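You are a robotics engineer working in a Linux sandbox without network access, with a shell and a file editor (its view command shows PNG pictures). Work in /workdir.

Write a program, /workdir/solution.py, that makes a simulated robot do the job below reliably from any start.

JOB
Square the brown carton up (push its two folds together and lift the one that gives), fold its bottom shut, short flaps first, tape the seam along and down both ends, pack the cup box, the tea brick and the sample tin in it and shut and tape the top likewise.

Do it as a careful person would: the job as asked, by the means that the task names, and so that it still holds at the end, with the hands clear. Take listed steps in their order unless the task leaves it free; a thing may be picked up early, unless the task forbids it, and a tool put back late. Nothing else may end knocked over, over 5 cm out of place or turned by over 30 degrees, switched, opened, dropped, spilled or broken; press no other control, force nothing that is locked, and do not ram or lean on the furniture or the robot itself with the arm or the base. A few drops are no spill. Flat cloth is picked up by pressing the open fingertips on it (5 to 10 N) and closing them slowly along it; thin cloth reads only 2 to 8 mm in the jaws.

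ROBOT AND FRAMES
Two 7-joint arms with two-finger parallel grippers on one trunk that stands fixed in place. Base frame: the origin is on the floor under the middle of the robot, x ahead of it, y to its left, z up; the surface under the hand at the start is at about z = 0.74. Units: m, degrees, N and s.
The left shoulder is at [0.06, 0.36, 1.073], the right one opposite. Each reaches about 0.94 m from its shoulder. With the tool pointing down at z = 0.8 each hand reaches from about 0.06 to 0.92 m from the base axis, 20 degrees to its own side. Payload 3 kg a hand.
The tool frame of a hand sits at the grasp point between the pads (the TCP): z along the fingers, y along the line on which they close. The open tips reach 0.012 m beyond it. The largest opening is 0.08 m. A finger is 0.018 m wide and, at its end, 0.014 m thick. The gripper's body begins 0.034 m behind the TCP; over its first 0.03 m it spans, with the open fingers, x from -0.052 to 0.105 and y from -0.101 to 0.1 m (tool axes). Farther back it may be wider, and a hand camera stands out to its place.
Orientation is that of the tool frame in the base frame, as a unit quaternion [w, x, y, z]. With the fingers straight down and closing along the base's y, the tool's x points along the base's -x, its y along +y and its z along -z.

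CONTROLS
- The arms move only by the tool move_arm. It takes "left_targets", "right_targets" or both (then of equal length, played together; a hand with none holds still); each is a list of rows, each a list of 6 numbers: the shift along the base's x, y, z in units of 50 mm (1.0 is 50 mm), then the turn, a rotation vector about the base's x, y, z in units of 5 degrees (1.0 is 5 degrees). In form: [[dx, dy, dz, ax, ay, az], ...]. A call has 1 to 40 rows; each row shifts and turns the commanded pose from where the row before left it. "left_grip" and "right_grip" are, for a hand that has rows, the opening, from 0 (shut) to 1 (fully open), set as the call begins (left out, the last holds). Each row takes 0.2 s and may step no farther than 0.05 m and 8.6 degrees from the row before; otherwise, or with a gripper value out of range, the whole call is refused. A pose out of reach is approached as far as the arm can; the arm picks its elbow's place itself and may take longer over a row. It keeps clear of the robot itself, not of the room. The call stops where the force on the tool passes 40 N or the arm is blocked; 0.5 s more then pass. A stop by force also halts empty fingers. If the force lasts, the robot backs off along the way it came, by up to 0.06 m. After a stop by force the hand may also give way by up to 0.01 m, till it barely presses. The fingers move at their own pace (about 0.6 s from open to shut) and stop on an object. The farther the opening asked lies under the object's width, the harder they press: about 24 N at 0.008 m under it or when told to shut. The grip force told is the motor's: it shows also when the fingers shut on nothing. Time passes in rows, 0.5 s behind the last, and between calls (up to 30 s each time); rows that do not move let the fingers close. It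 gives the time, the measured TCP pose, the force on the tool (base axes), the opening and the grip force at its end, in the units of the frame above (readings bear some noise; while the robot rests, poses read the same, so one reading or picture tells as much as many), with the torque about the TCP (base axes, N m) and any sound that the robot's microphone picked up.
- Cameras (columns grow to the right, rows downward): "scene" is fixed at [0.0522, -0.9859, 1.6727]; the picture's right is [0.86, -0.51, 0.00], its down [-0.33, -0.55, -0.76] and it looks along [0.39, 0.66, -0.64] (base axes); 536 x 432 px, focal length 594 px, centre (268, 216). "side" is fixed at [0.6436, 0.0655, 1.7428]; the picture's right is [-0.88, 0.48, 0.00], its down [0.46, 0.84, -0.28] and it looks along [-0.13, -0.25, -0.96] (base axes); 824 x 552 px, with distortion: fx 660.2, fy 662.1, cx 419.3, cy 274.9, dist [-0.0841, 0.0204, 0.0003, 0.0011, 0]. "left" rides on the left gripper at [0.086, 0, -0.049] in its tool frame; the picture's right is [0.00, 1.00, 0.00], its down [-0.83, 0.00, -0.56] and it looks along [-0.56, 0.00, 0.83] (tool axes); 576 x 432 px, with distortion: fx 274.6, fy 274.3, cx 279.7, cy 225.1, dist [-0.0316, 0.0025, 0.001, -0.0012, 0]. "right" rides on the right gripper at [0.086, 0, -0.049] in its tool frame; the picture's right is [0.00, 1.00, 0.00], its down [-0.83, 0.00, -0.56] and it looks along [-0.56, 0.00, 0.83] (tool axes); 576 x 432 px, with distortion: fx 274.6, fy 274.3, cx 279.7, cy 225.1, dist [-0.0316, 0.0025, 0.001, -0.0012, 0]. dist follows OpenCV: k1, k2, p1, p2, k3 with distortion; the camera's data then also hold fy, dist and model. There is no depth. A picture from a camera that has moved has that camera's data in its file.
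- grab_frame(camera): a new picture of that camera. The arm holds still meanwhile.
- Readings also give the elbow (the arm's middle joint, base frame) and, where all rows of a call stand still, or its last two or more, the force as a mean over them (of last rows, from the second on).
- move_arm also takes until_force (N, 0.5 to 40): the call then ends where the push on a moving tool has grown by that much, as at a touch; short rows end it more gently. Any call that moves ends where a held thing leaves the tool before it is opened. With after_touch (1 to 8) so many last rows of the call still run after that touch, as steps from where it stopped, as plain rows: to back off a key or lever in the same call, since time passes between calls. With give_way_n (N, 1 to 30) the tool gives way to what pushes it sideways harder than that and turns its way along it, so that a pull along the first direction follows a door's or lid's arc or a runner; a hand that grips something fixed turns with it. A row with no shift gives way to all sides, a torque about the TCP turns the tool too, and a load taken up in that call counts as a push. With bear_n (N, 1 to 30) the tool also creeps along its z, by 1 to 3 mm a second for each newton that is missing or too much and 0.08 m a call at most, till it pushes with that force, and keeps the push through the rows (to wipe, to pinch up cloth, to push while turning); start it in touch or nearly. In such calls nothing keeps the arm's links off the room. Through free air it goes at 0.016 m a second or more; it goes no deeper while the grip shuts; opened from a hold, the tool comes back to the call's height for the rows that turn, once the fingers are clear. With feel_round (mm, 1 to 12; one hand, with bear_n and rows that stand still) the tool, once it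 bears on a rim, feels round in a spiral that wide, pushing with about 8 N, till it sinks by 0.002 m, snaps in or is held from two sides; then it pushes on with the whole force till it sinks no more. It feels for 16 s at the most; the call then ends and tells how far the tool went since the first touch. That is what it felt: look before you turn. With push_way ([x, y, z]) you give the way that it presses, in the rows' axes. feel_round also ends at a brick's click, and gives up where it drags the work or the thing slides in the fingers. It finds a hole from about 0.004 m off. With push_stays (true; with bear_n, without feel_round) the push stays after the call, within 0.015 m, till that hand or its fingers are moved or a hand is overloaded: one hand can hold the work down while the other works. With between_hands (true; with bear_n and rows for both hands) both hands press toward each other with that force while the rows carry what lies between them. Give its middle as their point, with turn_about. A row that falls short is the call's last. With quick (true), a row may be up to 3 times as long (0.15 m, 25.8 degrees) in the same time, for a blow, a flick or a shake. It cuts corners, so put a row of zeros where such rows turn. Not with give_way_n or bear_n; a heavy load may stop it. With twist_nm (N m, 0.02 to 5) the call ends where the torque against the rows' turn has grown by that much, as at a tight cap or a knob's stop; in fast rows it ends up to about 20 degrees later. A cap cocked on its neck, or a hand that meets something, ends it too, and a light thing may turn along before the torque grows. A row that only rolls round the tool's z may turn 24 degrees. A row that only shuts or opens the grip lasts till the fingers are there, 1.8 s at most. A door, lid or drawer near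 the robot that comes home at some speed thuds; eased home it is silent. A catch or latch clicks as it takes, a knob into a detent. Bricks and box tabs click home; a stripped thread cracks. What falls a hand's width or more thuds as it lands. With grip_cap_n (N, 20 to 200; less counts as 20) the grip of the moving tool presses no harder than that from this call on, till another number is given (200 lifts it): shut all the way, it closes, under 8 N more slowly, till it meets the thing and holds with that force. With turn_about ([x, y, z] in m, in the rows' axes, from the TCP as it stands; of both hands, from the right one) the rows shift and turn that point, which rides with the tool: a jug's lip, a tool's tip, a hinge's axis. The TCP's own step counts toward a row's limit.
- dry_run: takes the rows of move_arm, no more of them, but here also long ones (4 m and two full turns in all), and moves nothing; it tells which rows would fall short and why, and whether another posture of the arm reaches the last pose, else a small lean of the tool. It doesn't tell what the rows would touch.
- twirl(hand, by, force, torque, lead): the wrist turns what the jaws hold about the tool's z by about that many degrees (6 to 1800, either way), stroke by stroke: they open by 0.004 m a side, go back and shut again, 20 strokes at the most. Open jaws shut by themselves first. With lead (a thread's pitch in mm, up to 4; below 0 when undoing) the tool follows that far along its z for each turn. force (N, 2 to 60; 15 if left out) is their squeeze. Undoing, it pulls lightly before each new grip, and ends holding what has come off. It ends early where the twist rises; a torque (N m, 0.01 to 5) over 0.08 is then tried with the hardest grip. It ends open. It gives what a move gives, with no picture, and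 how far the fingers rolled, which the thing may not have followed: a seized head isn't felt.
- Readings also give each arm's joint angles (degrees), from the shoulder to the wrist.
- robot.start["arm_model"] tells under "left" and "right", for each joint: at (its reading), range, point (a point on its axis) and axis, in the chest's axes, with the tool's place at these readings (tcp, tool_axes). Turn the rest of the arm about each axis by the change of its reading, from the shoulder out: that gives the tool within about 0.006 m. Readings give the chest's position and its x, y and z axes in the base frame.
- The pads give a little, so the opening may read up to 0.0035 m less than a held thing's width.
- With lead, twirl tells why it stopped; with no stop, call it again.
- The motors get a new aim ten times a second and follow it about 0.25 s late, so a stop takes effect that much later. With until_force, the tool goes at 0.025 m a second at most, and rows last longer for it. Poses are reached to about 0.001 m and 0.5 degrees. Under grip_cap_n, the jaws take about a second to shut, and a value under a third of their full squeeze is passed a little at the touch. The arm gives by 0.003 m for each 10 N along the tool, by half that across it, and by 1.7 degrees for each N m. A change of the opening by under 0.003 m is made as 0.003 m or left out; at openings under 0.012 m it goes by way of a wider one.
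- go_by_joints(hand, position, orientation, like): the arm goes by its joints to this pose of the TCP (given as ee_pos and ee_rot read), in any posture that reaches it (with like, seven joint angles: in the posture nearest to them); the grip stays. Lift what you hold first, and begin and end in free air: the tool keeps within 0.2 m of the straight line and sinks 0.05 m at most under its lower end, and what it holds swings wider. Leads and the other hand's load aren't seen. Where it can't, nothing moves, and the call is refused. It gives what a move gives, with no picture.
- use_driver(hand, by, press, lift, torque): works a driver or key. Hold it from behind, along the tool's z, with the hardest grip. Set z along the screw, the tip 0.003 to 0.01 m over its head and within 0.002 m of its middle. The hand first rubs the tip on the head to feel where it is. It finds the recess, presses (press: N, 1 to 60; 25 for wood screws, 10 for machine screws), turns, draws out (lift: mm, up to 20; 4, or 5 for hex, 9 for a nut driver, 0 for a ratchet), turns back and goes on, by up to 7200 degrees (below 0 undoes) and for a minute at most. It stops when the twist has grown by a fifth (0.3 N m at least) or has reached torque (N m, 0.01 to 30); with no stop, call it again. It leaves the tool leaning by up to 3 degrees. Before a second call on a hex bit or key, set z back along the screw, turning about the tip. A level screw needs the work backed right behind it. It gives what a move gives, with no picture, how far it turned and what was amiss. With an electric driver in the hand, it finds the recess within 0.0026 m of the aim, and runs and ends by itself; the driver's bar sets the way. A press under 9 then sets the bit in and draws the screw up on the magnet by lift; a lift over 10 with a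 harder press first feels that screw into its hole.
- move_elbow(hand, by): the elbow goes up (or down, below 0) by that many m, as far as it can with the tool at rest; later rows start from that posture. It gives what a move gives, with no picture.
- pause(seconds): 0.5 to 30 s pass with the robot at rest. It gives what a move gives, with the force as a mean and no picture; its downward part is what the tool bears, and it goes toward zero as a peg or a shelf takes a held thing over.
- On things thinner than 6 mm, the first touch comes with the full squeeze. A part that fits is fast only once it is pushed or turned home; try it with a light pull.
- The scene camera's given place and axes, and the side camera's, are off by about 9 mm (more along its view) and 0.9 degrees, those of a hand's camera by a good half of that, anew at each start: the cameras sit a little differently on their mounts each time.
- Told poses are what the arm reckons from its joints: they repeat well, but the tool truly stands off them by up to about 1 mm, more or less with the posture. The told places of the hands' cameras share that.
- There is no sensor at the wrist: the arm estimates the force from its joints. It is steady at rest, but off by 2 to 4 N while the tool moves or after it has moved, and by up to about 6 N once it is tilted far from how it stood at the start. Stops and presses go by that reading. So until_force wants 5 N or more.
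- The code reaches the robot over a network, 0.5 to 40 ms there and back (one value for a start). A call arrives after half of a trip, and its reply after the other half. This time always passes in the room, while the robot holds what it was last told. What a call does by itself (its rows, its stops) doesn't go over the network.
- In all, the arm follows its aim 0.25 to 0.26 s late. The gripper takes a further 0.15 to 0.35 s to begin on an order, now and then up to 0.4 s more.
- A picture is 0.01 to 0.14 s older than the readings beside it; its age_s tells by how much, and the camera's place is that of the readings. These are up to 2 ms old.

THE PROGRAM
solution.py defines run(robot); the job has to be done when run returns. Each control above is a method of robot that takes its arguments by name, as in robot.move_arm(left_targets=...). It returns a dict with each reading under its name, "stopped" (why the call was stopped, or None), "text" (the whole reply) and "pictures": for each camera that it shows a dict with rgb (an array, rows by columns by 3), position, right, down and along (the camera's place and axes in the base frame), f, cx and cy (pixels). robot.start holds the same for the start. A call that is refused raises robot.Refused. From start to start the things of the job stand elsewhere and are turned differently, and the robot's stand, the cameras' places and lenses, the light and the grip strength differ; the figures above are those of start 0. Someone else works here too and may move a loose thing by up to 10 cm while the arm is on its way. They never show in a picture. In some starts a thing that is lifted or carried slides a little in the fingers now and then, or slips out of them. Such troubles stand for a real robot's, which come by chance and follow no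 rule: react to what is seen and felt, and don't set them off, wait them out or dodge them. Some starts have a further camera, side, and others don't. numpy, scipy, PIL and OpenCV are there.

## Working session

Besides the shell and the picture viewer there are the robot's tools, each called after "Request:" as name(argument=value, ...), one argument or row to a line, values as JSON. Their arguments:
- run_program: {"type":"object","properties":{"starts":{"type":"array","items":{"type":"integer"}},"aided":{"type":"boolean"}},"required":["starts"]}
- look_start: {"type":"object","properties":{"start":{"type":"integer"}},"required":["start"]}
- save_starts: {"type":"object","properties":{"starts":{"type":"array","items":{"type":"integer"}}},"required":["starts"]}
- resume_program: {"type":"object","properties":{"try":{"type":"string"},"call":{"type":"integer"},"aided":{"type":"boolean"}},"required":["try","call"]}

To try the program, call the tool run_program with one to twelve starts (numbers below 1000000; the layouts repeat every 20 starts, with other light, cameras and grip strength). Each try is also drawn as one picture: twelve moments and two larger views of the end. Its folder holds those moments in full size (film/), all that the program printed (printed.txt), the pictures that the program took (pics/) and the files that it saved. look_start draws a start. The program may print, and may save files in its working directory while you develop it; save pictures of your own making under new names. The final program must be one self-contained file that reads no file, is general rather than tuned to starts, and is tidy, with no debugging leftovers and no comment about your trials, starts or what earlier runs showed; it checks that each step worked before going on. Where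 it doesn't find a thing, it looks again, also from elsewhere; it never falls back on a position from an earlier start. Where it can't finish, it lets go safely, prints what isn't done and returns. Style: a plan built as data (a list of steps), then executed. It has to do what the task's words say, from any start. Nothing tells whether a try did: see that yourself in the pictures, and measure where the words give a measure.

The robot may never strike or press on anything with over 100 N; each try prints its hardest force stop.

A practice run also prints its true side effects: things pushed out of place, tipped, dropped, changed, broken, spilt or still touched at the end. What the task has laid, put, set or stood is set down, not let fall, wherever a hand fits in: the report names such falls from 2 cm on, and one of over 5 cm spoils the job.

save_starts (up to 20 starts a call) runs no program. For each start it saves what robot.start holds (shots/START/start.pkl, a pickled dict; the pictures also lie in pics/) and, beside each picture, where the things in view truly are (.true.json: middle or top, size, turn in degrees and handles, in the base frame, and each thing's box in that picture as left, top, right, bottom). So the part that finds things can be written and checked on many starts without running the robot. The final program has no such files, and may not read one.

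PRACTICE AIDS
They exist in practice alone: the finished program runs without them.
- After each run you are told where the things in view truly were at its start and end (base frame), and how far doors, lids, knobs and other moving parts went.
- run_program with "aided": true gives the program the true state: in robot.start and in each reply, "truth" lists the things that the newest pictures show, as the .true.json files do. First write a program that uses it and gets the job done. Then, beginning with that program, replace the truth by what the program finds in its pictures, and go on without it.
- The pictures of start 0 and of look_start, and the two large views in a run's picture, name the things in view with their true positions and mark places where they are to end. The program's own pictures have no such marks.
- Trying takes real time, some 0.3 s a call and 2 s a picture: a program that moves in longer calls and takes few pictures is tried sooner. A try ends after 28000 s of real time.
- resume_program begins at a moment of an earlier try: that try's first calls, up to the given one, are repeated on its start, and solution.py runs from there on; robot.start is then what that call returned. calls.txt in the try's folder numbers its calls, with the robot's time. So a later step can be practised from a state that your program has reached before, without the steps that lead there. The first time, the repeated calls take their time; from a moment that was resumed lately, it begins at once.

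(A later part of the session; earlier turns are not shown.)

```bash
cd /workdir && cat src/e_layout.py src/g_main.py dev/hook.py
```

```text
# ------------------------------------------------------------------------- sharing out the table

# Rectangles (xs, ys) around a spot, which the carton and the hands sweep low over the table.
WORK_ZONE = [((-0.13, 0.18), (-0.27, 0.235)), ((-0.035, 0.035), (0, 0.285))]
TAPING_ZONE = [((-0.1, 0.19), (-0.16, 0.13))]
FLAT_FROM_WORK = vec(0, -0.047, 0)  # squaring up brings the carton's middle back by this

# The outermost low points of an open hand, in its own frame.
HAND_POINTS = np.vstack([block((-0.009, 0.009), (-0.05, -0.036, 0.036, 0.05), (0.012,)),
                         block((-0.025, 0.025), (-0.101, -0.07, 0.07, 0.101), (-0.036,)),
                         block((0.105,), (-0.02, 0.02), (-0.034,)), block((-0.052,), (-0.02, 0.02), (-0.047,))])


def cover(polygons):
    return paint(GRID.shape[:2], polygons, GRID[0, 0]) > 0


def ground_plans(things):
    return cover([part for thing in things for part in thing.parts(whole=True)])


def look_up(chart, points):
    return ndimage.map_coordinates(chart, np.moveaxis((points[..., :2] - GRID[0, 0]) / CELL, -1, 0),
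                                   order=1, mode='nearest')


def rectangles(zone, place=np.zeros(3), yaw=0):
    return [block(xs, ys, (0,)) @ turn(Z, yaw).T + place for xs, ys in zone]


def overlap(chart, polygons):
    """For each cell, the area in which the polygons, put there, would overlap the chart's cells."""
    reach = int(np.abs(np.vstack(polygons)[:, :2]).max() / CELL) + 2
    kernel = paint((2 * reach + 1,) * 2, polygons, -reach * CELL).astype(np.float32)
    return np.round(cv2.filter2D(chart.astype(np.float32), -1, kernel, borderType=cv2.BORDER_REPLICATE)) * CELL ** 2


def cheapest(cost):
    return vec(*GRID[np.unravel_index(cost.argmin(), cost.shape)], TABLE)


class Table:
    """What stands on the table and stays there."""

    def __init__(self, bare):
        labels, _ = ndimage.label(~bare)
        bare = bare | (np.bincount(labels.ravel())[labels] < 25)
        self.edge = float(np.median(GRID[bare.argmax(axis=0), 0, 0][bare.any(axis=0)]))
        self.taken = ~bare & (GRID[..., 0] > self.edge + 0.015)
        slope = 1.4 * CELL * ndimage.distance_transform_edt(self.taken)
        self.heights = np.where(self.taken, np.maximum(slope, 0.055), 0)

    def clash(self, place, rot, others):
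        """How deep an open hand in this pose would reach into anything."""
        heights = self.heights
        for part in [part for thing in others for part in thing.parts(whole=True)]:
            heights = np.maximum(heights, cover([part]) * (part[:, 2].max() - TABLE))
        points = HAND_POINTS @ rot.T + place
        return max(0, (look_up(ndimage.maximum_filter(heights, 3), points) - (points[:, 2] - TABLE)).max())

    def drag_way(self, flat, goal, others):
        """Poses (x, y, yaw) that lead the flat carton to its goal with the most room on the way."""
        taken = self.taken | ground_plans(others)
        room = CELL * (ndimage.distance_transform_edt(~taken) - ndimage.distance_transform_edt(taken))
        rim = np.array([complex(x, y) for x in np.linspace(-0.17, 0.17, 18) for y in np.linspace(-0.125, 0.125, 13)
                        if abs(x) > 0.169 or abs(y) > 0.124])
        start = vec(flat.x, flat.y, flat.yaw)
        whole = vec(goal.x - flat.x, goal.y - flat.y, wrap(goal.yaw - flat.yaw))
        ways = []
        for share, dx, dy, turns in itertools.product((0, 0.5, 1), (0, -0.03, -0.06, -0.09), (0, -0.04, 0.04),
                                                      ((0, 1), (0.5, 0.5), (0, 0), (1, 1))):
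            stops = [start, *(start + whole * (share, share, done) + (dx, dy, 0) for done in turns), start + whole]
            steps = [int(np.abs((b - a) / (0.012, 0.012, 4)).max()) + 1 for a, b in zip(stops, stops[1:])]
            way = np.vstack([start] + [np.linspace(a, b, n + 1)[1:] for a, b, n in zip(stops, stops[1:], steps)])
            points = (way[:, :1] + 1j * way[:, 1:2]) + rim * np.exp(1j * np.radians(way[:, 2:]))
            tight = np.maximum(0.015 - look_up(room, np.dstack([points.real, points.imag])).min(axis=1), 0)
            overhang = max(0, max(self.edge + 0.08, 0.37) - way[:, 0].min())
            ways.append((len(way) + 100 * tight.sum() + 3000 * (tight.max() + overhang), way))
        return min(ways, key=lambda entry: entry[0])[1]


@dataclass
class Layout:
    work: np.ndarray                # where the carton is folded, rolled and packed
    taping: np.ndarray
    flat: Thing                     # the flat carton, lying ready
    needed: np.ndarray              # the cells that the goods have to keep off


def parking_place(table, needed, thing, others):
    """The thing, moved to the nearest place off the needed cells where fingers fit round it; or None."""
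    def fingers(other):
        return [((-0.016, 0.016), (-other.size[1] / 2 - 0.028, other.size[1] / 2 + 0.028))]

    body = [((-thing.size[0] / 2 - 0.008, thing.size[0] / 2 + 0.008), (-thing.size[1] / 2 - 0.006, thing.size[1] / 2 + 0.006))]
    solid = table.taken | ground_plans(others)
    reserved = cover([part for other in others if other.size and not other.joints and not (needed & ground_plans([other])).any()
                      for part in rectangles(fingers(other), other.place, other.yaw)])
    barred = solid | needed | reserved | (GRID[..., 0] < table.edge + 0.01)
    crowded = ndimage.gaussian_filter(solid.astype(np.float32), 0.03 / CELL)
    options = []
    for yaw in (0, 90):
        fits = (overlap(barred, rectangles(body, yaw=yaw)) + overlap(solid, rectangles(fingers(thing), yaw=yaw)) == 0)
        fits &= (np.abs(GRID[..., 0] - 0.55) < 0.2) & (np.abs(GRID[..., 1] - 0.22) < 0.2)
        cost = np.where(fits, np.linalg.norm(GRID - thing.place[:2], axis=2) + 0.1 * crowded, np.inf)
        options.append((cost.min() + abs(wrap(yaw - thing.yaw, 180)) / 3000, thing.moved(cheapest(cost), yaw)))
    cost, parked = min(options, key=lambda option: option[0])
    return parked if cost < np.inf else None


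def in_the_way(things, needed):
    """Names of the goods that lie on needed cells, the largest first."""
    return [name for name in GOODS if (needed & ground_plans([things[name]])).any()]


def lay_out(table, things):
    """Chooses the spots for the work: within easy reach, clear of what stays, with few goods to move."""
    x, y = GRID[..., 0], GRID[..., 1]
    fixed = table.taken | ground_plans([things['tape gun']])
    cost = 3000 * overlap(fixed, rectangles(WORK_ZONE)) + 30 * np.abs(x - 0.5) + 8 * np.abs(y + 0.05)
    cost += sum(0.3 * (overlap(ground_plans([things[name]]), rectangles(WORK_ZONE)) > 0) for name in GOODS)
    cost[(x < max(0.42, table.edge + 0.12)) | (x > 0.54) | (y < -0.2) | (y > 0.06)] = np.inf
    while cost.min() < np.inf:
        work = cheapest(cost)
        cost[near(work, 0.015)] = np.inf
        taping_cost = 3000 * overlap(table.taken, rectangles(TAPING_ZONE)) + 30 * np.abs(x - 0.49) + 15 * np.abs(y + 0.03)
        taping_cost[(x < max(0.425, table.edge + 0.1)) | (np.abs(y - work[1] - 0.03) > 0.075)] = np.inf
        taping = cheapest(taping_cost)
        flat = things['carton'].moved(work + FLAT_FROM_WORK, -90)
        way = table.drag_way(things['carton'], flat, [things['tape gun']])
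        swept = ndimage.binary_dilation(ground_plans([flat.moved(pose, pose[2]) for pose in way]), iterations=3)
        needed = swept | cover(rectangles(WORK_ZONE, work) + rectangles(TAPING_ZONE, taping))
        trial = dict(things)
        for name in in_the_way(things, needed):
            trial[name] = parking_place(table, needed, trial.pop(name), [t for t in trial.values() if t])
        if all(trial.values()):
            return Layout(work, taping, flat, needed)
    raise Failed('the table has no room for the work')


# ------------------------------------------------------------------------------------- the plan


@dataclass
class Step:
    text: str
    action: callable
    check: callable = None          # looks whether it worked; without one, the action has looked itself
    tries: int = 3


def looks(yaw, *size, **flaps):
    return partial(carton_is, shape=box(*size, **flaps), yaw=yaw)


def packing(name, colour, **details):
    return Step(f'pack the {name}', partial(pack, name=name, **details),
                partial(is_packed, name=name, colour=colour), tries=6)


def taping(face, height):
    return Step(f'tape the {face}', partial(tape, height=height), partial(is_taped, height=height), tries=7)


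PLAN = [
    Step('survey the table', survey),
    Step('make room for the carton', park_goods, room_is_made, tries=6),
    Step('lay the flat carton ready', lay_ready),
    Step('square the carton up', square_up, is_square),
    Step('stand it bottom up',
         partial(roll, way=1, half=OUTER[0] / 2, heights=(0.0735, 0.1255), grasp=(-0.015, 0.04), lean=45, yaw=-90),
         looks(-90, *OUTER, HIGH, short=0, long=0)),
    Step('fold the short bottom flaps', fold_short_bottom, looks(-90, *OUTER, HIGH, long=0)),
    Step('turn its seam away from the robot', swing_round, looks(0, *OUTER, HIGH, long=0)),
    Step('fold the long bottom flaps', partial(fold_long, hinge=HIGH, start=0), looks(0, *OUTER, HIGH, long=52)),
    Step('set it for taping the bottom', partial(twist, spot='taping', yaw=TAPING_YAW, height=HIGH),
         looks(TAPING_YAW, *OUTER, HIGH, long=52)),
    taping('bottom', HIGH),
    Step('set it straight', partial(twist, spot='work', yaw=0, height=HIGH), looks(0, *OUTER, HIGH + 0.002)),
    Step('roll it onto its end', partial(roll, way=-1, half=OUTER[1] / 2, heights=(0.092, 0.104), grasp=(-0.005, 0.048)),
         looks(0, HIGH + 0.002, OUTER[1], OUTER[0])),
    Step('roll it upright', partial(roll, way=-1, half=OUTER[1] / 2, heights=(0.104, 0.092), grasp=(-0.012, 0.035)),
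         looks(0, *OUTER, LOW, short=0, long=0)),
    Step('open its top wide', splay, looks(0, *OUTER, LOW, short=0, long=-56)),
    packing('cup box', 'blue', along=0.034, camera=180, lowest=0.816),
    packing('tea brick', 'lit cream', along=0.0, camera=90, lowest=0.822),
    packing('sample tin', 'green', along=-0.061, camera=0, lowest=0.823, lean=15),
    Step('fold the short top flaps', fold_short_top, goods_are_covered),
    Step('fold the long top flaps', partial(fold_long, hinge=LOW, start=-60), looks(0, *OUTER, LOW, long=48)),
    Step('set it for taping the top', partial(twist, spot='taping', yaw=TAPING_YAW, height=LOW),
         looks(TAPING_YAW, *OUTER, LOW, long=48)),
    taping('top', LOW),
]


def withdraw(job):
    """Lifts the hands clear, puts back what one of them holds, and opens them."""
    arms = job.arms
    if arms.load and arms.load[1] == 'carton':
        arms.load = None
    for hand in HANDS:
        with suppress(Failed):
            if not arms.load:
                arms.grip(hand, min(arms.opening(hand) + 0.012, 0.08))
            arms.go(hand, at_height(arms.aim[hand][0], np.clip(arms.aim[hand][0][2] + 0.12, 1.0, 1.2)), step=0.025)
    name = arms.load and arms.load[1]
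    with suppress(Failed):
        if name == 'tape gun':
            put_gun_back(job)
        elif name:
            set_down(job, name, job.things[name])


def carry_out(job, step):
    """Tries the step till it is seen to have worked. Tells whether it has."""
    for _ in range(step.tries):
        try:
            step.action(job)
            if step.check is None:
                return True
        except Failed as trouble:
            print(f'{step.text}: {trouble}')
            if isinstance(trouble, Slipped):
                job.things[trouble.name].quality = 0
            withdraw(job)
        try:
            if step.check is not None and step.check(job):
                return True
        except Failed as trouble:
            print(f'{step.text}: {trouble}')
            break
    return False


def run(robot):
    job = Job(Arms(robot))
    for index, step in enumerate(PLAN):
        if not carry_out(job, step):
            withdraw(job)
            print('Not done:', '; '.join(left.text for left in PLAN[index:]))
            return
    print('All steps are done.')


# ================================================================= DEV HOOK
import pickle, base64, time, traceback
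np.set_printoptions(precision=3, suppress=True, linewidth=200)
LOG = open('log.txt', 'w')
def log(*a): LOG.write(' '.join(map(str, a)) + '\n'); LOG.flush()
class Proxy:
    def __init__(s, r, n=0):
        s._r = r; s.start = r.start; s.Refused = r.Refused; s.n = n; s.truth = {}; s.last = r.start; s.fresh = {}; s.job = None
    def __getattr__(s, k):
        f = getattr(s._r, k)
        def call(**kw):
            o = f(**kw); s.n += 1; s.last = o
            for t in o.get('truth') or []:
                b = s.truth.get(t['name'])
                if b and 'centre' in t and 'now' not in t and t['name'] in GOODS and np.linalg.norm(np.subtract(t['centre'], b['centre'])) > 0.006 and not (s.job and s.job.arms.load):
                    log('  MOVED', t['name'], np.array(b['centre']), np.array(t['centre']), t['yaw'], t['tilt'])
            for t in o.get('truth') or []: s.truth[t['name']] = t; s.fresh[t['name']] = t
            if k == 'grab_frame':
                log(f'   .{s.n} pic {kw["camera"]}')
            else:
                hs = [h for h in HANDS if h + '_targets' in kw or kw.get('hand') == h] or HANDS
                log(f'   .{s.n} {o["clock"]:.0f}s {k[:4]}', *[f"{h[0]}{np.array(o[h+'_ee_pos'])} F{np.round(o[h+'_wrist_force']).astype(int)} g{o[h+'_grip_width']*1000:.0f} q{np.round(o[h+'_joint angles']).astype(int)}" for h in hs], (o.get('stopped') or '')[:70].replace('stopped in ', ''), o.get('heard') or '', changed(o), gun_note(s, o) if 'right' in hs else '')
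            return o
        return call
def gun_note(P, o):
    t = [t for t in o.get('truth') or [] if t['name'] == 'red tape gun']
    if not t or not 0.012 < o['right_grip_width'] < 0.03: return ''
    w, *xyz = o['right_ee_rot']; R = Rotation.from_quat([*xyz, w]).as_matrix() @ HAND_ON_GUN.T
    d = (vec(*t[0]['centre']) - o['right_ee_pos']) @ R + GUN_GRIP - vec(-0.1415, 0.0505, 0)
    return 'GUN%s tilt%d/%d G%.0f' % (np.round(d * 1000).astype(int), t[0]['tilt'], np.degrees(np.arccos(R[2, 2])), o['right_grip_force'])
def angles(o):
    T = {t['name']: t for t in o.get('truth') or []} if 'clock' in o else o
    return ' '.join(''.join(w[0] for w in k.split()[2:]) + '=%d' % t['now'] for k, t in sorted(T.items()) if 'now' in t and 'carton' in k and abs(t['now']) > 1.5 and 'back wall' not in k and 'left wall' not in k)
def true_carton(T, flat):
    g = lambda n: vec(*T['brown carton' + n]['centre'])
    if flat and 'brown carton' in T: return g('') + heading(T['brown carton']['yaw']) * 0.07, T['brown carton']['yaw']
    for a, b in ((' left wall', ' right wall'), ('', ' back wall')):
        if 'brown carton' + a in T and 'brown carton' + b in T and 'centre' in T['brown carton' + a]:
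            d = g(b) - g(a)
            if np.hypot(*d[:2]) > 0.1: return (g(a) + g(b)) / 2, yaw_of(d)
    return None
_see = see_carton
def see_carton(job, *variants):
    P = job.arms.robot; P.fresh = {}; t0 = time.process_time()
    try:
        return _see(job, *variants)
    finally:
        c = job.carton; tc = true_carton(P.fresh, not variants[0].joints)
        log('  SEE carton %.3f %.3f %.1f' % (c.x, c.y, c.yaw), 'q%.2f' % c.quality, np.round(c.joints), 'err', None if tc is None else (np.round((c.place - tc[0])[:2] * 1000, 1), round(wrap(c.yaw - tc[1], 90), 1)), angles(P.fresh), 'cpu %.1f' % (time.process_time() - t0))
_locate = locate
def locate(views, variants, *a):
    f = _locate(views, variants, *a)
    log('    locate', variants[0].colours[0], None if f is None else '%.4f %.4f %.1f q%.2f %s' % (f.x, f.y, f.yaw, f.quality, np.round(f.joints)))
    return f
_thing = see_thing
def see_thing(job, name, *a):
    c = _thing(job, name, *a); t = job.arms.robot.truth.get('red tape gun' if 'gun' in name else name)
    if t:
        p = vec(*t['centre']) - ('gun' in name) * turn(Z, t['yaw']) @ vec(-0.1415, 0.0505, 0)
        log('  SEE', name, 'q%.2f' % c.quality, 'err', np.round((c.place - p)[:2] * 1000, 1), round(wrap(c.yaw - t['yaw'], c.period), 1), 'tilt', t['tilt'])
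    return c
_hw = handle_width
def handle_width(view):
    w = _hw(view); log('  CHECK handle %.1f' % (w * 1000)); return w
def dump(job, index):
    th = lambda t: None if t is None else (t.x, t.y, t.yaw, t.size, t.joints)
    L = job.layout
    S = {k: v for k, v in vars(job).items() if k not in ('arms', 'things', 'layout', 'gun_rest', 'table')}
    pickle.dump(dict(index=index, n=job.arms.robot.n, rest=S, things={k: th(t) for k, t in job.things.items()}, gun=th(job.gun_rest), aim=job.arms.aim,
                     table=job.table and vars(job.table), layout=L and (L.work, L.taping, th(L.flat), L.needed)), open(f'state_{index}.pkl', 'wb'))
def restore(job, S):
    mv = lambda t, v: None if v is None else replace(t.moved(v[:2], v[2]), quality=1)
    S['rest'].pop('held', 0)
    vars(job).update(S['rest']); job.table = Table.__new__(Table); vars(job.table).update(S['table']); job.arms.aim = S['aim']
    for k, v in S['things'].items():
        job.things[k] = mv(good(k, v[3]) if k in GOODS else gun() if 'gun' in k else flat_carton() if S['index'] < 4 else box(*OUTER, LOW), v)
    if S['index'] >= 4:
        ch = ALL[S['index'] - 1].raw
        shape = ch.keywords['shape'] if getattr(ch, 'func', 0) is carton_is else lying_tube(87) if S['index'] == 4 else box(*OUTER, HIGH + .002) if S['index'] == 10 else box(*OUTER, LOW, long=-56) if S['index'] == 18 else box(*OUTER, LOW, short=0, long=-56)
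        job.things['carton'] = mv(shape, S['things']['carton'])
    job.gun_rest = mv(gun(), S['gun']); w, t, f, n = S['layout']; job.layout = Layout(w, t, mv(flat_carton(), f), n)
def wrap_step(index, step):
    action = step.action; step.raw = step.check
    def act(job, **kw):
        if job.arms.robot.at != index: dump(job, index)
        job.arms.robot.at = index
        log(f'STEP {index} {step.text} call {job.arms.robot.n} t={job.arms.reply["clock"]:.0f}')
        try: action(job, **kw)
        except Failed as e:
            log('  FAILED', e); raise
        if index == 0: log('  layout', job.layout.work, job.layout.taping, 'edge', job.table.edge, {k: (round(t.x, 3), round(t.y, 3), round(t.yaw)) for k, t in job.things.items()})
    step.action = act
    check = step.check
    def chk(job):
        try: r = check(job)
        except Failed as e:
            log('  FAILED check', e); raise
        if not r: log('  FAILED check')
        return r
    if check: step.check = chk
_print = print
def print(*a):
    if str(a[0]).startswith('CHECK'): log(' ', *a)
    else: _print(*a)
_run, _Job, ALL = run, Job, list(PLAN)
def run(robot):
    global Job
    S = pickle.loads(zlib.decompress(base64.b64decode(STATE))) if STATE else None
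    P = Proxy(robot, S['n'] if S else 0); P.at = -1
    for i, s in enumerate(PLAN): wrap_step(i, s)
    del PLAN[STOP:]
    jobs = []
    def Job(arms):
        job = _Job(arms); jobs.append(job); P.job = job
        if S: restore(job, S)
        return job
    if S: del PLAN[:S['index']]
    try: _run(P)
    except Exception: log(traceback.format_exc()); print(traceback.format_exc()[-600:])
    if P.at == STOP - 1: dump(jobs[0], STOP)
    log('END call', P.n, P.last.get('clock'), angles(P.truth))
import zlib
_was = {}
def changed(o):
    out = []
    for w in angles(o).split():
        k, v = w.split('=')
        if abs(int(v) - _was.get(k, 0)) > 1: out.append(w); _was[k] = int(v)
    return ' '.join(out)
```

```bash
cd /workdir && sed -n 1,340p src/f_steps.py
```

```text
# ------------------------------------------------------------------------------------- looking

OUTER = (LENGTH + CARD, WIDTH + CARD)
HIGH, LOW = 0.182, 0.113            # the long flaps' hinges: standing on the top flaps, and on the bottom

# Views of the table for the left hand, mirrored for the right: eye, target, the picture's down.
SURVEY = [((0.33, 0.42, 1.25), (0.52, 0.38, TABLE), (1, 0, 0)),
          ((0.32, 0.24, 1.20), (0.55, 0.15, TABLE), (1, 0, 0)),
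          ((0.50, 0.48, 1.20), (0.55, 0.22, TABLE), (0, -1, 0)),
          ((0.64, 0.36, 1.22), (0.52, 0.25, TABLE), (-1, -1, 0))]
SURVEY_SHIFTS = [(0, 0, 0), (0.05, -0.05, -0.05), (-0.02, 0.1, 0.02)]


@dataclass
class Job:
    """The arms, and all that has been found out so far."""
    arms: Arms
    optics: dict = field(default_factory=dict)      # hand: mounting error, the table's grey
    things: dict = field(default_factory=dict)      # name: the thing as last seen or moved
    table: Table = None
    layout: Layout = None
    gun_rest: Thing = None
    tours: int = 0

    @property
    def carton(self):
        return self.things['carton']

    def others(self, name):
        return [thing for key, thing in self.things.items() if key != name]

    def picture(self, hand):
        return View(self.arms.robot.grab_frame(camera=hand)['pictures'][hand], self.arms.opening(hand))

    def look(self, hand):
        return self.picture(hand).develop(*self.optics[hand])


def tour(job):
    """Pictures of the table from all of the viewpoints, for each hand. Each tour is shifted against the last."""
    shift = vec(*SURVEY_SHIFTS[job.tours % len(SURVEY_SHIFTS)])
    job.tours += 1

    def pose(side, eye, target, down):
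        return aim_camera(*(v * (1, side, 1) for v in (eye + shift, target + shift * (1, 1, 0), vec(*down))))

    views = {hand: [] for hand in HANDS}
    for viewpoint in SURVEY:
        job.arms.both(pose, [viewpoint], grip=0.08)
        for hand in HANDS:
            views[hand].append(job.picture(hand))
    return views


def survey(job):
    """Calibrates the hand cameras, finds the five things and maps the table."""
    views = tour(job)
    for hand in HANDS:
        job.optics[hand] = mounting_error(views[hand]), table_grey(views[hand])
    views = [view.develop(*job.optics[hand]) for hand in HANDS for view in views[hand]]
    wanted = {'carton': [flat_carton()], 'tape gun': [gun()], **{n: [good(n, size)] for n, size in GOODS.items()}}
    for name, variants in wanted.items():
        found = locate(views, variants, near(vec(0.5, -0.1), 0.75))
        if found is None or found.quality < 0.55:
            raise Failed(f'the {name} was not found')
        job.things[name] = found
    job.things['carton'] = printed_end_first(views, job.carton)
    job.table = Table(bare_table(views, list(job.things.values())))
    job.layout = lay_out(job.table, job.things)


def stand_by(job, nudge=0.0):
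    """Puts the open hands high to the left and right of the carton, their cameras on it."""
    middle = vec(np.clip(job.carton.x, 0.4, 0.6), np.clip(job.carton.y, -0.2, 0.12), 0.83)

    def pose(side):
        return aim_camera(middle + vec(0.03 + nudge, side * 0.28, 0.39), middle, -Y * side)

    job.arms.both(pose, [()], grip=0.08)
    for hand in HANDS:
        job.arms.relax(hand)


def see_carton(job, *variants):
    """Finds the carton, in one of these shapes, around the place where it is expected."""
    for nudge in (0, -0.12, 0.06):
        stand_by(job, nudge)
        views = [job.look(hand) for hand in HANDS]
        found = locate(views, variants, near(job.carton.place, 0.16), job.carton)
        if found is not None and found.quality > 0.55:
            job.things['carton'] = found
            return views
    raise Failed('the carton is not as it should be')


def expect_carton(job, place, yaw):
    job.things['carton'] = job.carton.moved(place, yaw)


def carton_is(job, shape, yaw):
    """Looks whether the carton has taken this shape and turn, or still has the shape last seen."""
    def kind(thing):
        return thing.size, len(thing.joints)

    see_carton(job, shape, job.carton)
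    return (kind(job.carton) == kind(shape) and abs(wrap(job.carton.yaw - yaw, shape.period)) < 12
            and np.abs(np.subtract(job.carton.joints, shape.joints)).max() < 22)


# ------------------------------------------------------------------------------------- the goods


def see_thing(job, name, hand, variants, hover):
    """Brings the hand over the thing till it is seen to lie where the hand waits for it.

    hover(thing) gives the hand's pose a little above the grip."""
    arms = job.arms
    for _ in range(6):
        if job.things[name].quality == 0:
            search(job, name, variants)
        last = job.things[name]
        place, rot = hover(last)
        if np.linalg.norm(arms.aim[hand][0] - place) > 0.04:
            arms.go(hand, at_height(place, max(place[2] + 0.06, min(arms.aim[hand][0][2], 1.0))), rot)
        arms.go(hand, place, rot, grip=0.08)
        found = locate([job.look(hand)], [last], near(last.place, 0.12), last)
        if found is None or found.quality < 0.5:
            arms.go(hand, at_height(place, 1.05))
            last.quality = 0
            continue
        job.things[name] = found
        if np.linalg.norm(found.place - last.place) < 0.012:
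            return found
    raise Failed(f'the {name} could not be made out')


def search(job, name, variants):
    """Looks over the whole table for a thing that is not where it was expected."""
    views = [view.develop(*job.optics[hand]) for hand, taken in tour(job).items() for view in taken]
    for view in views:
        pixels = np.dstack(np.indices(view.clear.shape)[::-1])
        view.clear[look_up(job.table.taken, view.on_plane(pixels, TABLE + 0.01))] = 0
        for part in [part for thing in job.others(name) for part in thing.parts(whole=True)]:
            view.hide(part)
    found = locate(views, variants, ~job.table.taken)
    if found is None or found.quality < 0.45:
        raise Failed(f'the {name} was not found')
    job.things[name] = found


def ways_to_lie(name):
    sizes = {(max(a, b), min(a, b), c) for a, b, c in itertools.permutations(GOODS[name])}
    return [good(name, size) for size in sorted(sizes, key=lambda size: size != GOODS[name])]


def grip_on_good(job, name, thing, depth, lean=0):
    """The left hand's pose that reaches `depth` below the thing's top and has the most room."""
    place = thing.place + Z * max(thing.size[2] + 0.012 - depth, 0.018)
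    upright_tin = name == 'sample tin' and thing.size[0] == thing.size[1]
    yaws = range(-15, 250, 15) if upright_tin else [wrap(thing.yaw + half - 115) + 115 for half in (0, 180)]

    def cost(yaw):
        clash = job.table.clash(place, leaning(heading(yaw), lean), job.others(name))
        return 300 * clash + max(abs(yaw - 115) - 135, 0) + abs(yaw - 90) / 90

    return place, leaning(heading(min(yaws, key=cost)), lean)


def take_good(job, name, depth, lean=0):
    """Grips one of the goods `depth` below its top and lifts it."""
    arms = job.arms

    def hover(thing):
        place, rot = grip_on_good(job, name, thing, depth, lean)
        return at_height(place, TABLE + max(thing.size[2], 0.044) + 0.045), rot

    thing = see_thing(job, name, 'left', ways_to_lie(name), hover)
    arms.go('left', *hover(thing), grip=thing.size[1] + 0.018)
    arms.go('left', *grip_on_good(job, name, thing, depth, lean), step=0.015)
    arms.grasp('left', name, thing.size[1])
    arms.shift('left', Z * 0.06, step=0.015)


def set_down(job, name, thing):
    """Sets the held one of the goods on the table, to lie like `thing`."""
    arms = job.arms
    place, rot = grip_on_good(job, name, thing, 0.028)
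    arms.go('left', at_height(place, max(place[2] + 0.06, arms.aim['left'][0][2])), rot, step=0.025)
    arms.go('left', place + Z * 0.022, step=0.02)
    arms.go('left', place - Z * 0.003, step=0.003, until_force=6)
    arms.let_go()
    arms.go('left', at_height(place, 0.9))
    job.things[name] = thing


def park_goods(job):
    """Sets aside those of the goods that lie where the carton or the hands have to go."""
    for name in in_the_way(job.things, job.layout.needed):
        parked = parking_place(job.table, job.layout.needed, job.things[name], job.others(name))
        if parked is None:
            raise Failed(f'there is no room for the {name}')
        take_good(job, name, 0.028)
        set_down(job, name, parked)


def room_is_made(job):
    return not in_the_way(job.things, job.layout.needed)


def pack(job, name, along, camera, lowest, lean=0):
    """Lowers a thing into the box as far as the hand goes, `along` from the middle, and lets go.

    `camera` is the hand's turn against the box, `lowest` the height it aims at."""
    arms, carton = job.arms, job.carton

    def pose(along, z, camera):
        return at_height(carton.place + heading(carton.yaw) * along, z), leaning(heading(carton.yaw + camera), lean)

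    entry = along - 0.015 * np.sign(along)
    askew = 140 if camera == 90 else camera
    take_good(job, name, 0.012, lean)
    arms.go('left', at_height(arms.aim['left'][0], 0.965), step=0.025)
    arms.go('left', *pose(entry, 0.965, askew), step=0.025)
    arms.go('left', *pose(entry, 0.875, askew), step=0.02)
    arms.move({'left': [pose(along, 0.872, camera), pose(along, lowest, camera)]}, step=0.008, swing=4)
    arms.let_go()
    del job.things[name]
    arms.move({'left': [pose(along, 0.872, camera), pose(entry, 0.88, camera), pose(entry, 1.0, camera)]}, step=0.025)


def area_shown(job, views, colour, xs, height):
    """The area in which the views show that colour on a level strip across the box."""
    strip = np.dstack(np.meshgrid(np.arange(*xs, 0.002), np.arange(-0.065, 0.065, 0.002), height))
    strip = strip @ turn(Z, job.carton.yaw).T + job.carton.place
    shown = np.max([np.multiply(*view.sample(view.colour(colour), strip)) for view in views], axis=0)
    print('CHECK', colour, shown.sum() * 0.002 ** 2 * 1e4)
    return shown.sum() * 0.002 ** 2


def is_packed(job, name, colour):
    """Looks into the box for the thing's colour. Let go in there, it may lie hidden, if it is not on the table."""
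    if area_shown(job, see_carton(job, job.carton), colour, (-0.095, 0.095), 0.05) > GOODS[name][0] ** 2 / 6:
        job.things.pop(name, None)
    elif name not in job.things:
        with suppress(Failed):
            search(job, name, ways_to_lie(name))
    return name not in job.things


def goods_are_covered(job):
    """Looks whether the short top flaps hide the goods that lie at the two ends of the box."""
    views = see_carton(job, box(*OUTER, LOW, long=-56))
    return all(area_shown(job, views, colour, xs, LOW) < 0.00015
               for colour in ('blue', 'green') for xs in ((-0.095, -0.045), (0.045, 0.095)))


# ------------------------------------------------------------------------------------ the carton


def lies_ready(job):
    goal = job.layout.flat
    return np.linalg.norm(job.carton.place - goal.place) < 0.015 and abs(wrap(job.carton.yaw - goal.yaw)) < 5


def lay_ready(job):
    """Drags the flat carton under the fingertips to where it is squared, its folds to the left and right."""
    arms = job.arms
    for _ in range(9):
        job.things['carton'] = printed_end_first(see_carton(job, flat_carton()), job.carton)
        if lies_ready(job):
            return
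        flat, goal = job.carton, job.layout.flat
        way = job.table.drag_way(flat, goal, job.others('carton'))
        way = [pose for pose in way if abs(pose[2] - flat.yaw) < 55]
        flip = min((0, 180), key=lambda flip: abs(wrap((flat.yaw + way[-1][2]) / 2 + flip + 125)))

        def pose(x, y, yaw, z):
            return vec(x, y, z) + heading(yaw) * 0.03, leaning(heading(yaw + flip), 0)

        arms.go('right', *pose(*way[0], 0.9))
        arms.go('right', *pose(*way[0], TABLE + 0.033))
        if not arms.go('right', *pose(*way[0], TABLE + 0.012), step=0.002, until_force=6):
            raise Failed('the carton was not felt')
        pressed = arms.aim['right'][0][2] - 0.003
        arms.move({'right': [pose(*point, pressed) for point in way]}, step=0.012, swing=3)
        arms.shift('right', Z * 0.08)
        expect_carton(job, way[-1][:2], way[-1][2])
    raise Failed('the carton does not follow the hand')


# The fold that gives: angle of the side wall, slack for both hands, the pusher's lean, a drop of its grip.
RISING = [(8, 0, 0, 0), (15, 0.005, 0, 0), (25, 0.004, 0, 0.008), (35, 0.002, 10, 0),
          (45, 0.001, 25, 0), (55, 0, 35, 0), (62, 0, 40, 0), (68, 0, 40, 0)]


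def square_up(job):
    """Pushes the two folds together, lifts the one that gives, and bends it past square so that it stays."""
    if not job.carton.joints and not lies_ready(job):
        lay_ready(job)
    arms, start = job.arms, job.carton
    u, last = heading(start.yaw), max((2, *start.joints))
    half = 0.098 + 0.072 * cos(last)
    blocker = leaning(-u, 6)

    def point(along, height):
        return start.place + u * along + Z * height

    def pusher(fold, lean):
        return fold - leaning(u, -lean) @ vec(-0.009, 0, 0.004), leaning(u, -lean)

    lean = np.interp(last, [row[0] for row in RISING], [row[2] for row in RISING])
    fold = point(half + 0.009, max(0.14 * sin(last), 0.016))
    arms.move({'left': [(point(-half - 0.02, 0.24), blocker), (point(-half - 0.016, 0.03), blocker)],
               'right': [pusher(point(half + 0.03, 0.24), lean), pusher(fold + Z * 0.015, lean)]}, grip=0.048)
    arms.go('left', point(-half - 0.016, 0.017), step=0.004)
    arms.go('left', point(-half - 0.016, 0.006), step=0.001, until_force=6)
    arms.go('right', *pusher(fold, lean), step=0.005)
    rising = [row for row in RISING if row[0] > last + 4]
    squeeze = sum(row[1] for row in rising)
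    if last < 10:
        if not arms.go('right', *pusher(fold - u * 0.038, 0), step=0.003, until_force=8):
            raise Failed('the fold was not felt')
        left, fold = arms.aim['left'][0], arms.aim['right'][0] - u * 0.009 - Z * 0.004
    else:
        left, fold = arms.aim['left'][0] + u * 0.01, fold - u * 0.012
    left, fold = left + u * squeeze, fold - u * squeeze
    arms.move({'left': [(left, blocker)], 'right': [pusher(fold, lean)]}, step=0.004)
    for angle, slack, lean, drop in rising:
        fold = fold + 0.14 * (u * (cos(angle) - cos(last)) + Z * (sin(angle) - sin(last))) + u * slack - Z * drop
        left, last = left - u * slack, angle
        arms.move({'left': [(left, blocker)], 'right': [pusher(fold, lean)]}, step=0.008 if angle < 50 else 0.0025, swing=5)
    if (arms.force('right') - arms.force('left')) @ u < 7:
        raise Failed('the fold has slipped off the fingers')

    # From here on the far wall leans on the back of the left hand, which gives way step by step.
    arms.go('left', left - u * 0.008 + Z * 0.002, step=0.003)
    for k, rise in enumerate((0.003, 0.005, 0.007, 0.008), 1):
        arms.move({'left': [(left - u * (0.008 + 0.0066 * k) + Z * 0.004, blocker)],
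                   'right': [pusher(fold + Z * rise - u * 0.012 * k, 40)]}, step=0.004)
```

```bash
cd /workdir && sed -n 341,660p src/f_steps.py
```

```text
    # Pressed onto the table, the carton needs no left hand to be dragged past square.
    pressing = dict(bear_n=18, push_way=[0, 0, -1], push_stays=True)
    arms.move({'right': [arms.aim['right']] * 8}, **pressing)
    arms.move({'left': [(left - u * 0.08 + Z * 0.05, blocker), (left - u * 0.2 + Z * 0.3, blocker)]})
    for k in range(9):
        arms.shift('right', -u * 0.012, step=0.003, **pressing)
        if arms.pose('right')[0][2] < TABLE + 0.135 - 0.005 * k:
            raise Failed('the carton has sprung back')
    arms.shift('right', u * 0.075 + Z * 0.04, step=0.006)
    arms.shift('right', u * 0.02 + Z * 0.08)
    expect_carton(job, point(0.123 - half, 0), start.yaw)


def is_square(job):
    see_carton(job, flat_carton(), *(lying_tube(angle) for angle in (25, 55, 87)))
    return bool(job.carton.joints) and job.carton.joints[0] > 78


def roll(job, way, half, heights, grasp, lean=42, yaw=0):
    """Clamps the carton between the hands and gives it a quarter turn, its top away from the robot or toward it.

    `half` is half its width, `heights` its middle's before and after, `grasp` the point held (ahead, up)."""
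    arms, start, goal = job.arms, job.carton, job.layout.work
    wrist = turn(Y, -12 if way > 0 else 78) @ Z

    def pose(side, gap, angle=0, lift=0.0):
        share = angle / 90
        spin = turn(Z, wrap(start.yaw - yaw) * (1 - share)) @ turn(Y, way * angle)
        middle = start.place + (goal - start.place) * share
        middle[2] += heights[0] * cos(angle) + heights[1] * sin(angle) + lift
        return (middle + spin @ vec(grasp[0], side * (half + 0.014 + gap), grasp[1]),
                spin @ tool(-(Y * side * sin(lean) + wrist * cos(lean)), Y * side))

    arms.both(pose, [(0.07, 0, 0.17), (0.03, 0, 0.05), (0.02, 0)], grip=0.04)
    arms.both(pose, [(-0.004, 0)], step=0.005)
    arms.both(pose, [(-0.004, angle, 0.012) for angle in range(0, 91, 6)])
    arms.both(pose, [(-0.004, 90, -0.001)], step=0.004)
    arms.both(pose, [(0.02, 90)], step=0.01)
    arms.both(pose, [(0.05, 90, 0.16)])
    expect_carton(job, goal, yaw)


def flap_poses(job, out, reach, hinge):
    """Poses for hands at two opposite flaps, the left one's toward `out`, from (inward, up, lean) at the hinge."""
    def pose(side, inward, up, lean):
        return job.carton.place + out * side * (reach - inward) + Z * (hinge + up), leaning(out * side, lean)
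    return pose


def fold_short_bottom(job):
    """Folds the short flaps from both sides, far past level, so that they come to rest level."""
    arms = job.arms
    pose = flap_poses(job, -heading(job.carton.yaw), LENGTH / 2, HIGH - 0.004)
    arms.both(pose, [(-0.04, 0.13, 55), (-0.03, 0.055, 55)], grip=0.032)
    arms.both(pose, [(-0.01, 0.055, 55), (0.005, 0.052, 55), (0.018, 0.042, 55), (0.022, 0.03, 55),
                     (0.02, 0.018, 50)], step=0.008)
    arms.both(pose, [(0.016, 0.006, 42), (0.009, -0.004, 29)], step=0.004)
    arms.wait(12)
    arms.both(pose, [(0.01, 0.04, 40), (-0.03, 0.15, 30)])


def swing_round(job):
    """Takes the box by its near long flap and slides it round, so that its seam points away from the robot."""
    arms, start, goal = job.arms, job.carton, job.layout.work

    def pose(share, lift):
        yaw = start.yaw * (1 - share)
        flap = start.place + (goal - start.place) * share + heading(yaw - 90) * WIDTH / 2
        return flap + Z * (HIGH + 0.053 + lift), leaning(heading(yaw), 0)

    arms.move({'right': [pose(0, 0.08), pose(0, 0)]}, grip=0.032)
    arms.grasp('right', 'carton', CARD)
    arms.move({'right': [pose(share, 0.002) for share in np.linspace(0, 1, 13)] + [pose(1, 0)]})
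    arms.let_go(0.028)
    arms.go('right', *pose(1, 0.08))
    expect_carton(job, goal, 0)


def fold_long(job, hinge, start):
    """Folds both long flaps down from the angle `start` at which they stand, and holds them a while."""
    arms = job.arms
    pose = flap_poses(job, heading(job.carton.yaw + 90), WIDTH / 2, hinge)

    def behind(angle):
        radius = 0.045 - 0.003 * max(angle, 0) / 90
        return (radius * sin(angle) - 0.017 * cos(angle), radius * cos(angle) + 0.017 * sin(angle),
                np.interp(angle, (-45, 15), (62, 45)))

    if start < 0:
        arms.both(pose, [(-0.12, 0.16, 55), (-0.095, 0.014, 62)], grip=0.032)
    else:
        arms.both(pose, [(-0.05, 0.12, 45), (-0.03, 0.05, 45)], grip=0.032)
    arms.both(pose, [behind(angle) for angle in range(start, 31, 15)], step=0.008)
    arms.both(pose, [behind(angle) for angle in (45, 60, 75, 85, 90)], step=0.008)
    arms.wait(12)
    arms.both(pose, [(0.02, 0.07, 45)], step=0.01)
    arms.both(pose, [(-0.05, 0.16, 35)])


def twist(job, spot, yaw, height):
    """Clamps the box by its long walls and sets it at one of the layout's spots, turned to `yaw`."""
    arms, start, goal = job.arms, job.carton, getattr(job.layout, spot)

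    def pose(side, gap, share=0.0, lift=0.0):
        out = heading(start.yaw + (yaw - start.yaw) * share + 90 * side)
        middle = start.place + (goal - start.place) * share + Z * (height - 0.03 + lift)
        return middle + out * (OUTER[1] / 2 + 0.013 + gap), leaning(out, 22)

    arms.both(pose, [(0.05, 0, 0.17), (0.025, 0, 0.06), (0.02, 0)], grip=0.056)
    arms.both(pose, [(-0.004, 0)], step=0.005)
    arms.both(pose, [(-0.004, share, 0.004) for share in np.linspace(0, 1, 8)] + [(-0.004, 1)], step=0.02)
    arms.both(pose, [(0.02, 1)], step=0.01)
    arms.both(pose, [(0.04, 1, 0.17)])
    expect_carton(job, goal, yaw)


def splay(job):
    """Bends the long top flaps outward, to make room for the hand."""
    arms = job.arms
    pose = flap_poses(job, heading(job.carton.yaw + 90), WIDTH / 2, LOW)
    arms.both(pose, [(-0.03, 0.18, 25), (0.026, 0.11, 25)], grip=0.032)
    arms.both(pose, [(0.026, 0.053, 25)], step=0.02)
    arms.both(pose, [(-0.02, 0.053, 25), (-0.04, 0.042, 25), (-0.05, 0.025, 25), (-0.05, 0.008, 25)], step=0.005)
    arms.wait(6)
    arms.both(pose, [(-0.05, 0.09, 25), (-0.08, 0.18, 25)])


def fold_short_top(job):
    """Folds the short flaps with one hand at the far end and one at the near end, far past level."""
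    arms = job.arms
    out = heading(job.carton.yaw) * (1 if job.carton.y > 0 else -1)
    pose = flap_poses(job, out, LENGTH / 2, LOW - 0.004)

    def aside(side, up):
        place, rot = pose(side, -0.04, up, 12)
        return place + Y * side * 0.17, rot

    arms.both(aside, [(0.25,)], grip=0.032)
    arms.both(pose, [(-0.03, 0.17, 12), (-0.028, 0.056, 12)])
    arms.both(pose, [(0, 0.056, 12), (0.018, 0.052, 12), (0.03, 0.038, 12), (0.034, 0.016, 12)], step=0.008)
    arms.both(pose, [(0.03, 0, 12), (0.026, -0.011, 12), (0.024, -0.014, 12)], step=0.004)
    arms.wait(12)
    arms.both(pose, [(0.025, 0.04, 12), (-0.02, 0.17, 12)])
    arms.both(aside, [(0.25,)])


# -------------------------------------------------------------------------------------- taping

TAPING_YAW = 27                     # the seam points past the right shoulder, so that the arm can follow it
GUN_MIDDLE = 0.029                  # the height of its middle plane as it lies
GUN_GRIP = vec(-0.187, 0.034, 0)
HAND_ON_GUN = turn(Y, 15) @ leaning(-X, 0)


def hand_for_gun(roller, rot):
    return roller + rot @ GUN_GRIP, rot @ HAND_ON_GUN


def tipped_gun(thing, share, lift=0.0):
    """The hand's pose as it turns the gun up about its nose, which stays on the table and bears half of it.

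    Lifted flat, the gun would swivel between the pads."""
    rot = turn(Z, thing.yaw) @ turn(Y, 25 * share ** 0.7) @ turn(X, 65 * share)
    lowest = ((np.vstack(gun().parts(whole=True)) - Z * (TABLE + GUN_MIDDLE)) @ rot.T)[:, 2].min()
    return hand_for_gun(thing.place + Z * (lift - lowest), rot)


def right_gun(job, thing):
    """Stands the gun on its nose by the end of its handle, carries it home hanging and lays it the right way up."""
    arms = job.arms

    def pose(gun_at, roll, angle, lift=0.0, lean=-10):
        end = turn(Z, gun_at.yaw) @ turn(Y, angle) @ vec(-0.281, 0.034 * gun_at.side, 0)
        height = (GUN_MIDDLE + 0.004) * cos(angle) + 0.013 * sin(angle) + lift
        return gun_at.place + end + Z * height, leaning(-heading(gun_at.yaw), lean) @ turn(Z, roll)

    roll = 180 * (abs(wrap(thing.yaw + 290)) > 145)
    lying, laid = partial(pose, thing, roll), partial(pose, job.gun_rest, roll + 90 - 90 * thing.side)
    carry = 0.03 if thing.y < job.carton.y - 0.2 else 0.27
    arms.go('right', *lying(0, 0.1), grip=0.048)
    arms.go('right', *lying(0), step=0.02)
    arms.grip('right', 0.017)
    arms.move({'right': [lying(angle) for angle in range(0, 81, 8)] + [lying(90, carry, 0)]}, step=0.025)
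    arms.go('right', *laid(90, carry, 0), step=0.025)
    arms.move({'right': [laid(78, 0.02, 20)] + [laid(angle, 0, 0.4 * angle - 10) for angle in range(75, 0, -6)]},
              step=0.02)
    arms.grip('right', 0.048)
    arms.shift('right', Z * 0.15)
    job.things['tape gun'] = replace(job.gun_rest)


def take_gun(job):
    arms = job.arms

    def at_home(thing):
        rest = job.gun_rest or thing
        return thing.side > 0 and np.linalg.norm(thing.place - rest.place) < 0.06 and abs(wrap(thing.yaw - rest.yaw)) < 25

    def hover(thing):
        middle = thing.place - heading(thing.yaw) * 0.16
        return tipped_gun(thing, 0, 0.06) if at_home(thing) else aim_camera(middle + Z * 0.36, middle, X)

    for _ in range(3):
        thing = see_thing(job, 'tape gun', 'right', [gun(1), gun(-1)], hover)
        if at_home(thing):
            break
        right_gun(job, thing)
    else:
        raise Failed('the tape gun could not be laid right')
    job.gun_rest = job.gun_rest or thing
    arms.go('right', *tipped_gun(thing, 0, 0.06), grip=0.048)
    arms.go('right', *tipped_gun(thing, 0), step=0.02)
    arms.grasp('right', 'tape gun', 0.022)
    arms.move({'right': [tipped_gun(thing, share, 0.001) for share in np.linspace(0, 1, 16) ** 1.4]})
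    arms.go('right', *tipped_gun(thing, 1.35, 0.05), step=0.02)


def handle_width(view):
    """How wide the held gun's handle seems to the hand's camera. It narrows as it slides out of the fingers."""
    face = np.dstack(np.meshgrid(np.linspace(-0.26, -0.215, 15), np.arange(0.019, 0.049, 0.0002), 0.0145))
    red, _ = view.sample(view.colour('red'), view.from_hand((face - GUN_GRIP) @ HAND_ON_GUN))
    return np.percentile((red > 0.5).sum(axis=0), 30) * 0.0002


def put_gun_back(job):
    arms, rest = job.arms, job.gun_rest
    arms.move({'right': [tipped_gun(rest, 1.35, 0.12), tipped_gun(rest, 1, 0.04)]}, step=0.03)
    arms.move({'right': [tipped_gun(rest, share, 0.03) for share in np.linspace(1, 0, 12) ** 1.4]})
    arms.go('right', *tipped_gun(rest, 0, -0.004), step=0.003, until_force=8)
    arms.let_go(0.026)
    arms.shift('right', Z * 0.2)
    job.things['tape gun'] = replace(rest)


def tape(job, height):
    """Rolls tape up the far end, along the seam and down the near end, while the left hand holds the flaps down."""
    arms, yaw = job.arms, job.carton.yaw
    u, w = heading(yaw), heading(yaw + 90)

    def point(along, up, across=0.0):
        return job.carton.place + u * along + w * across + Z * (height + 0.002 + up)

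    def gun_at(along, up, pitch, across=0.0):
        return hand_for_gun(point(along, up, across), turn(Z, yaw) @ turn(Y, pitch) @ turn(X, 90))

    def roller():
        place, rot = arms.pose('right')
        offset = place - rot @ HAND_ON_GUN.T @ GUN_GRIP - point(0, 0)
        return offset @ u, offset[2]

    def steer(*waypoints, step=0.006):
        arms.move({'right': [gun_at(*waypoint) for waypoint in waypoints]}, step=step)

    def press(force, way, rise=0.0, rows=14):
        """Presses with that force, over and above what the arm reads in free air, and then rolls up or down."""
        place, rot = arms.aim['right']
        arms.move({'right': [(place, rot)] * rows + [(place + Z * rise, rot)]}, step=0.005,
                  bear_n=float(np.clip(force - idle @ way, 1, 30)), push_way=way.tolist())

    take_gun(job)
    steer((0.1, 0.12, 40, -0.22), step=0.04)
    arms.move({'left': [(point(-0.065, up), leaning(u, 0)) for up in (0.16, 0.075)]}, grip=0.076)
    arms.go('left', point(-0.065, 0.035), step=0.01)
    arms.go('left', point(-0.065, 0.0065), step=0.006, grip=0.048)
    steer((0.14, 0.08, 90), (0.135, 0.04, 90), step=0.03)
    if not 0.0182 < handle_width(job.look('right')) < 0.023:
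        raise Failed('the tape gun has shifted in the fingers')
    steer((0.129, -0.05, 80), step=0.03)
    idle = arms.force('right')
    steer((0.12, -0.06, 80), (0.114, -0.06, 80))
    press(8, -u, 0.075)
    along, _ = roller()
    steer((along, 0.036, 84), (0.1, 0.036, 90))
    press(11, -Z, rows=20)
    slid = roller()[1] - 0.0112

    def on_top(along, pitch):
        give = 0.0017 + 0.004 * cos(pitch) ** 2
        return along - slid * cos(pitch), 0.011 + slid * sin(pitch) - give, pitch

    steer(on_top(0.083, 90))
    arms.move({'left': [(point(*stop), leaning(u, 0)) for stop in ((-0.065, 0.06), (-0.03, 0.15, 0.2), (0.07, 0.17, 0.2))]})
    steer(*(on_top(*stop) for stop in ((0.068, 77), (0.053, 65), (0.035, 53), (0.015, 42), (-0.025, 35),
                                       (-0.065, 28), (-0.098, 22))))
    arms.go('left', point(0.07, 0.06), grip=0.068)
    arms.go('left', point(0.07, 0.003), step=0.01)
    steer(on_top(-0.112, 20), (-0.12 - slid, 0.002, 20), (-0.12 - slid, -0.004, 20))
    press(7, u, slid * sin(20) - 0.056)
    along, up = roller()
    steer((along - 0.004, up - 0.01, 25), (along - 0.006, up - 0.02, 35), (along - 0.012, up - 0.02, 42),
          (-0.15, -0.078, 42))
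    steer((-0.15, 0.05, 45), step=0.04)
    steer((-0.1, 0.12, 40, -0.25), step=0.04)
    arms.go('left', point(0.07, 0.17))
    put_gun_back(job)


def is_taped(job, height):
    """Looks at the box from beyond its two ends: tape has to lie along the seam and down both of them."""
    if not carton_is(job, box(*OUTER, height, long=90), job.carton.yaw):
        return False
    top, end = job.carton.place + Z * (height + 0.002), OUTER[0] / 2

    def pose(side):
        out = heading(job.carton.yaw + 40) * side
        return aim_camera(top + out * 0.29 + Z * 0.19, top, -out)

    job.arms.both(pose, [()])
    run, across = np.meshgrid(np.arange(0.003, end + 0.075, 0.006), (-0.012, -0.006, 0.006, 0.012, -0.05, -0.04, 0.04, 0.05))
    points = np.dstack([np.minimum(run, end), across, -np.maximum(run - end, 0)])
    for hand in HANDS:
        view = job.look(hand)
        yellow, _ = view.sample(view.tint @ np.float32((1, -1)), points @ turn(Z, job.carton.yaw + 90 - 90 * SIDE[hand]).T + top)
        contrast = yellow[:4].mean(axis=0) - np.median(yellow[4:], axis=0)
        print('CHECK tape', ' '.join('%d' % c for c in contrast * 100))
        if contrast[run[0] < end - 0.01].min() < 0.2 or contrast[np.abs(run[0] - end - 0.02) < 0.013].min() < 0.04:
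            return False
    job.things['carton'] = box(*OUTER, height + 0.002).moved(job.carton.place, job.carton.yaw)
    return True
```

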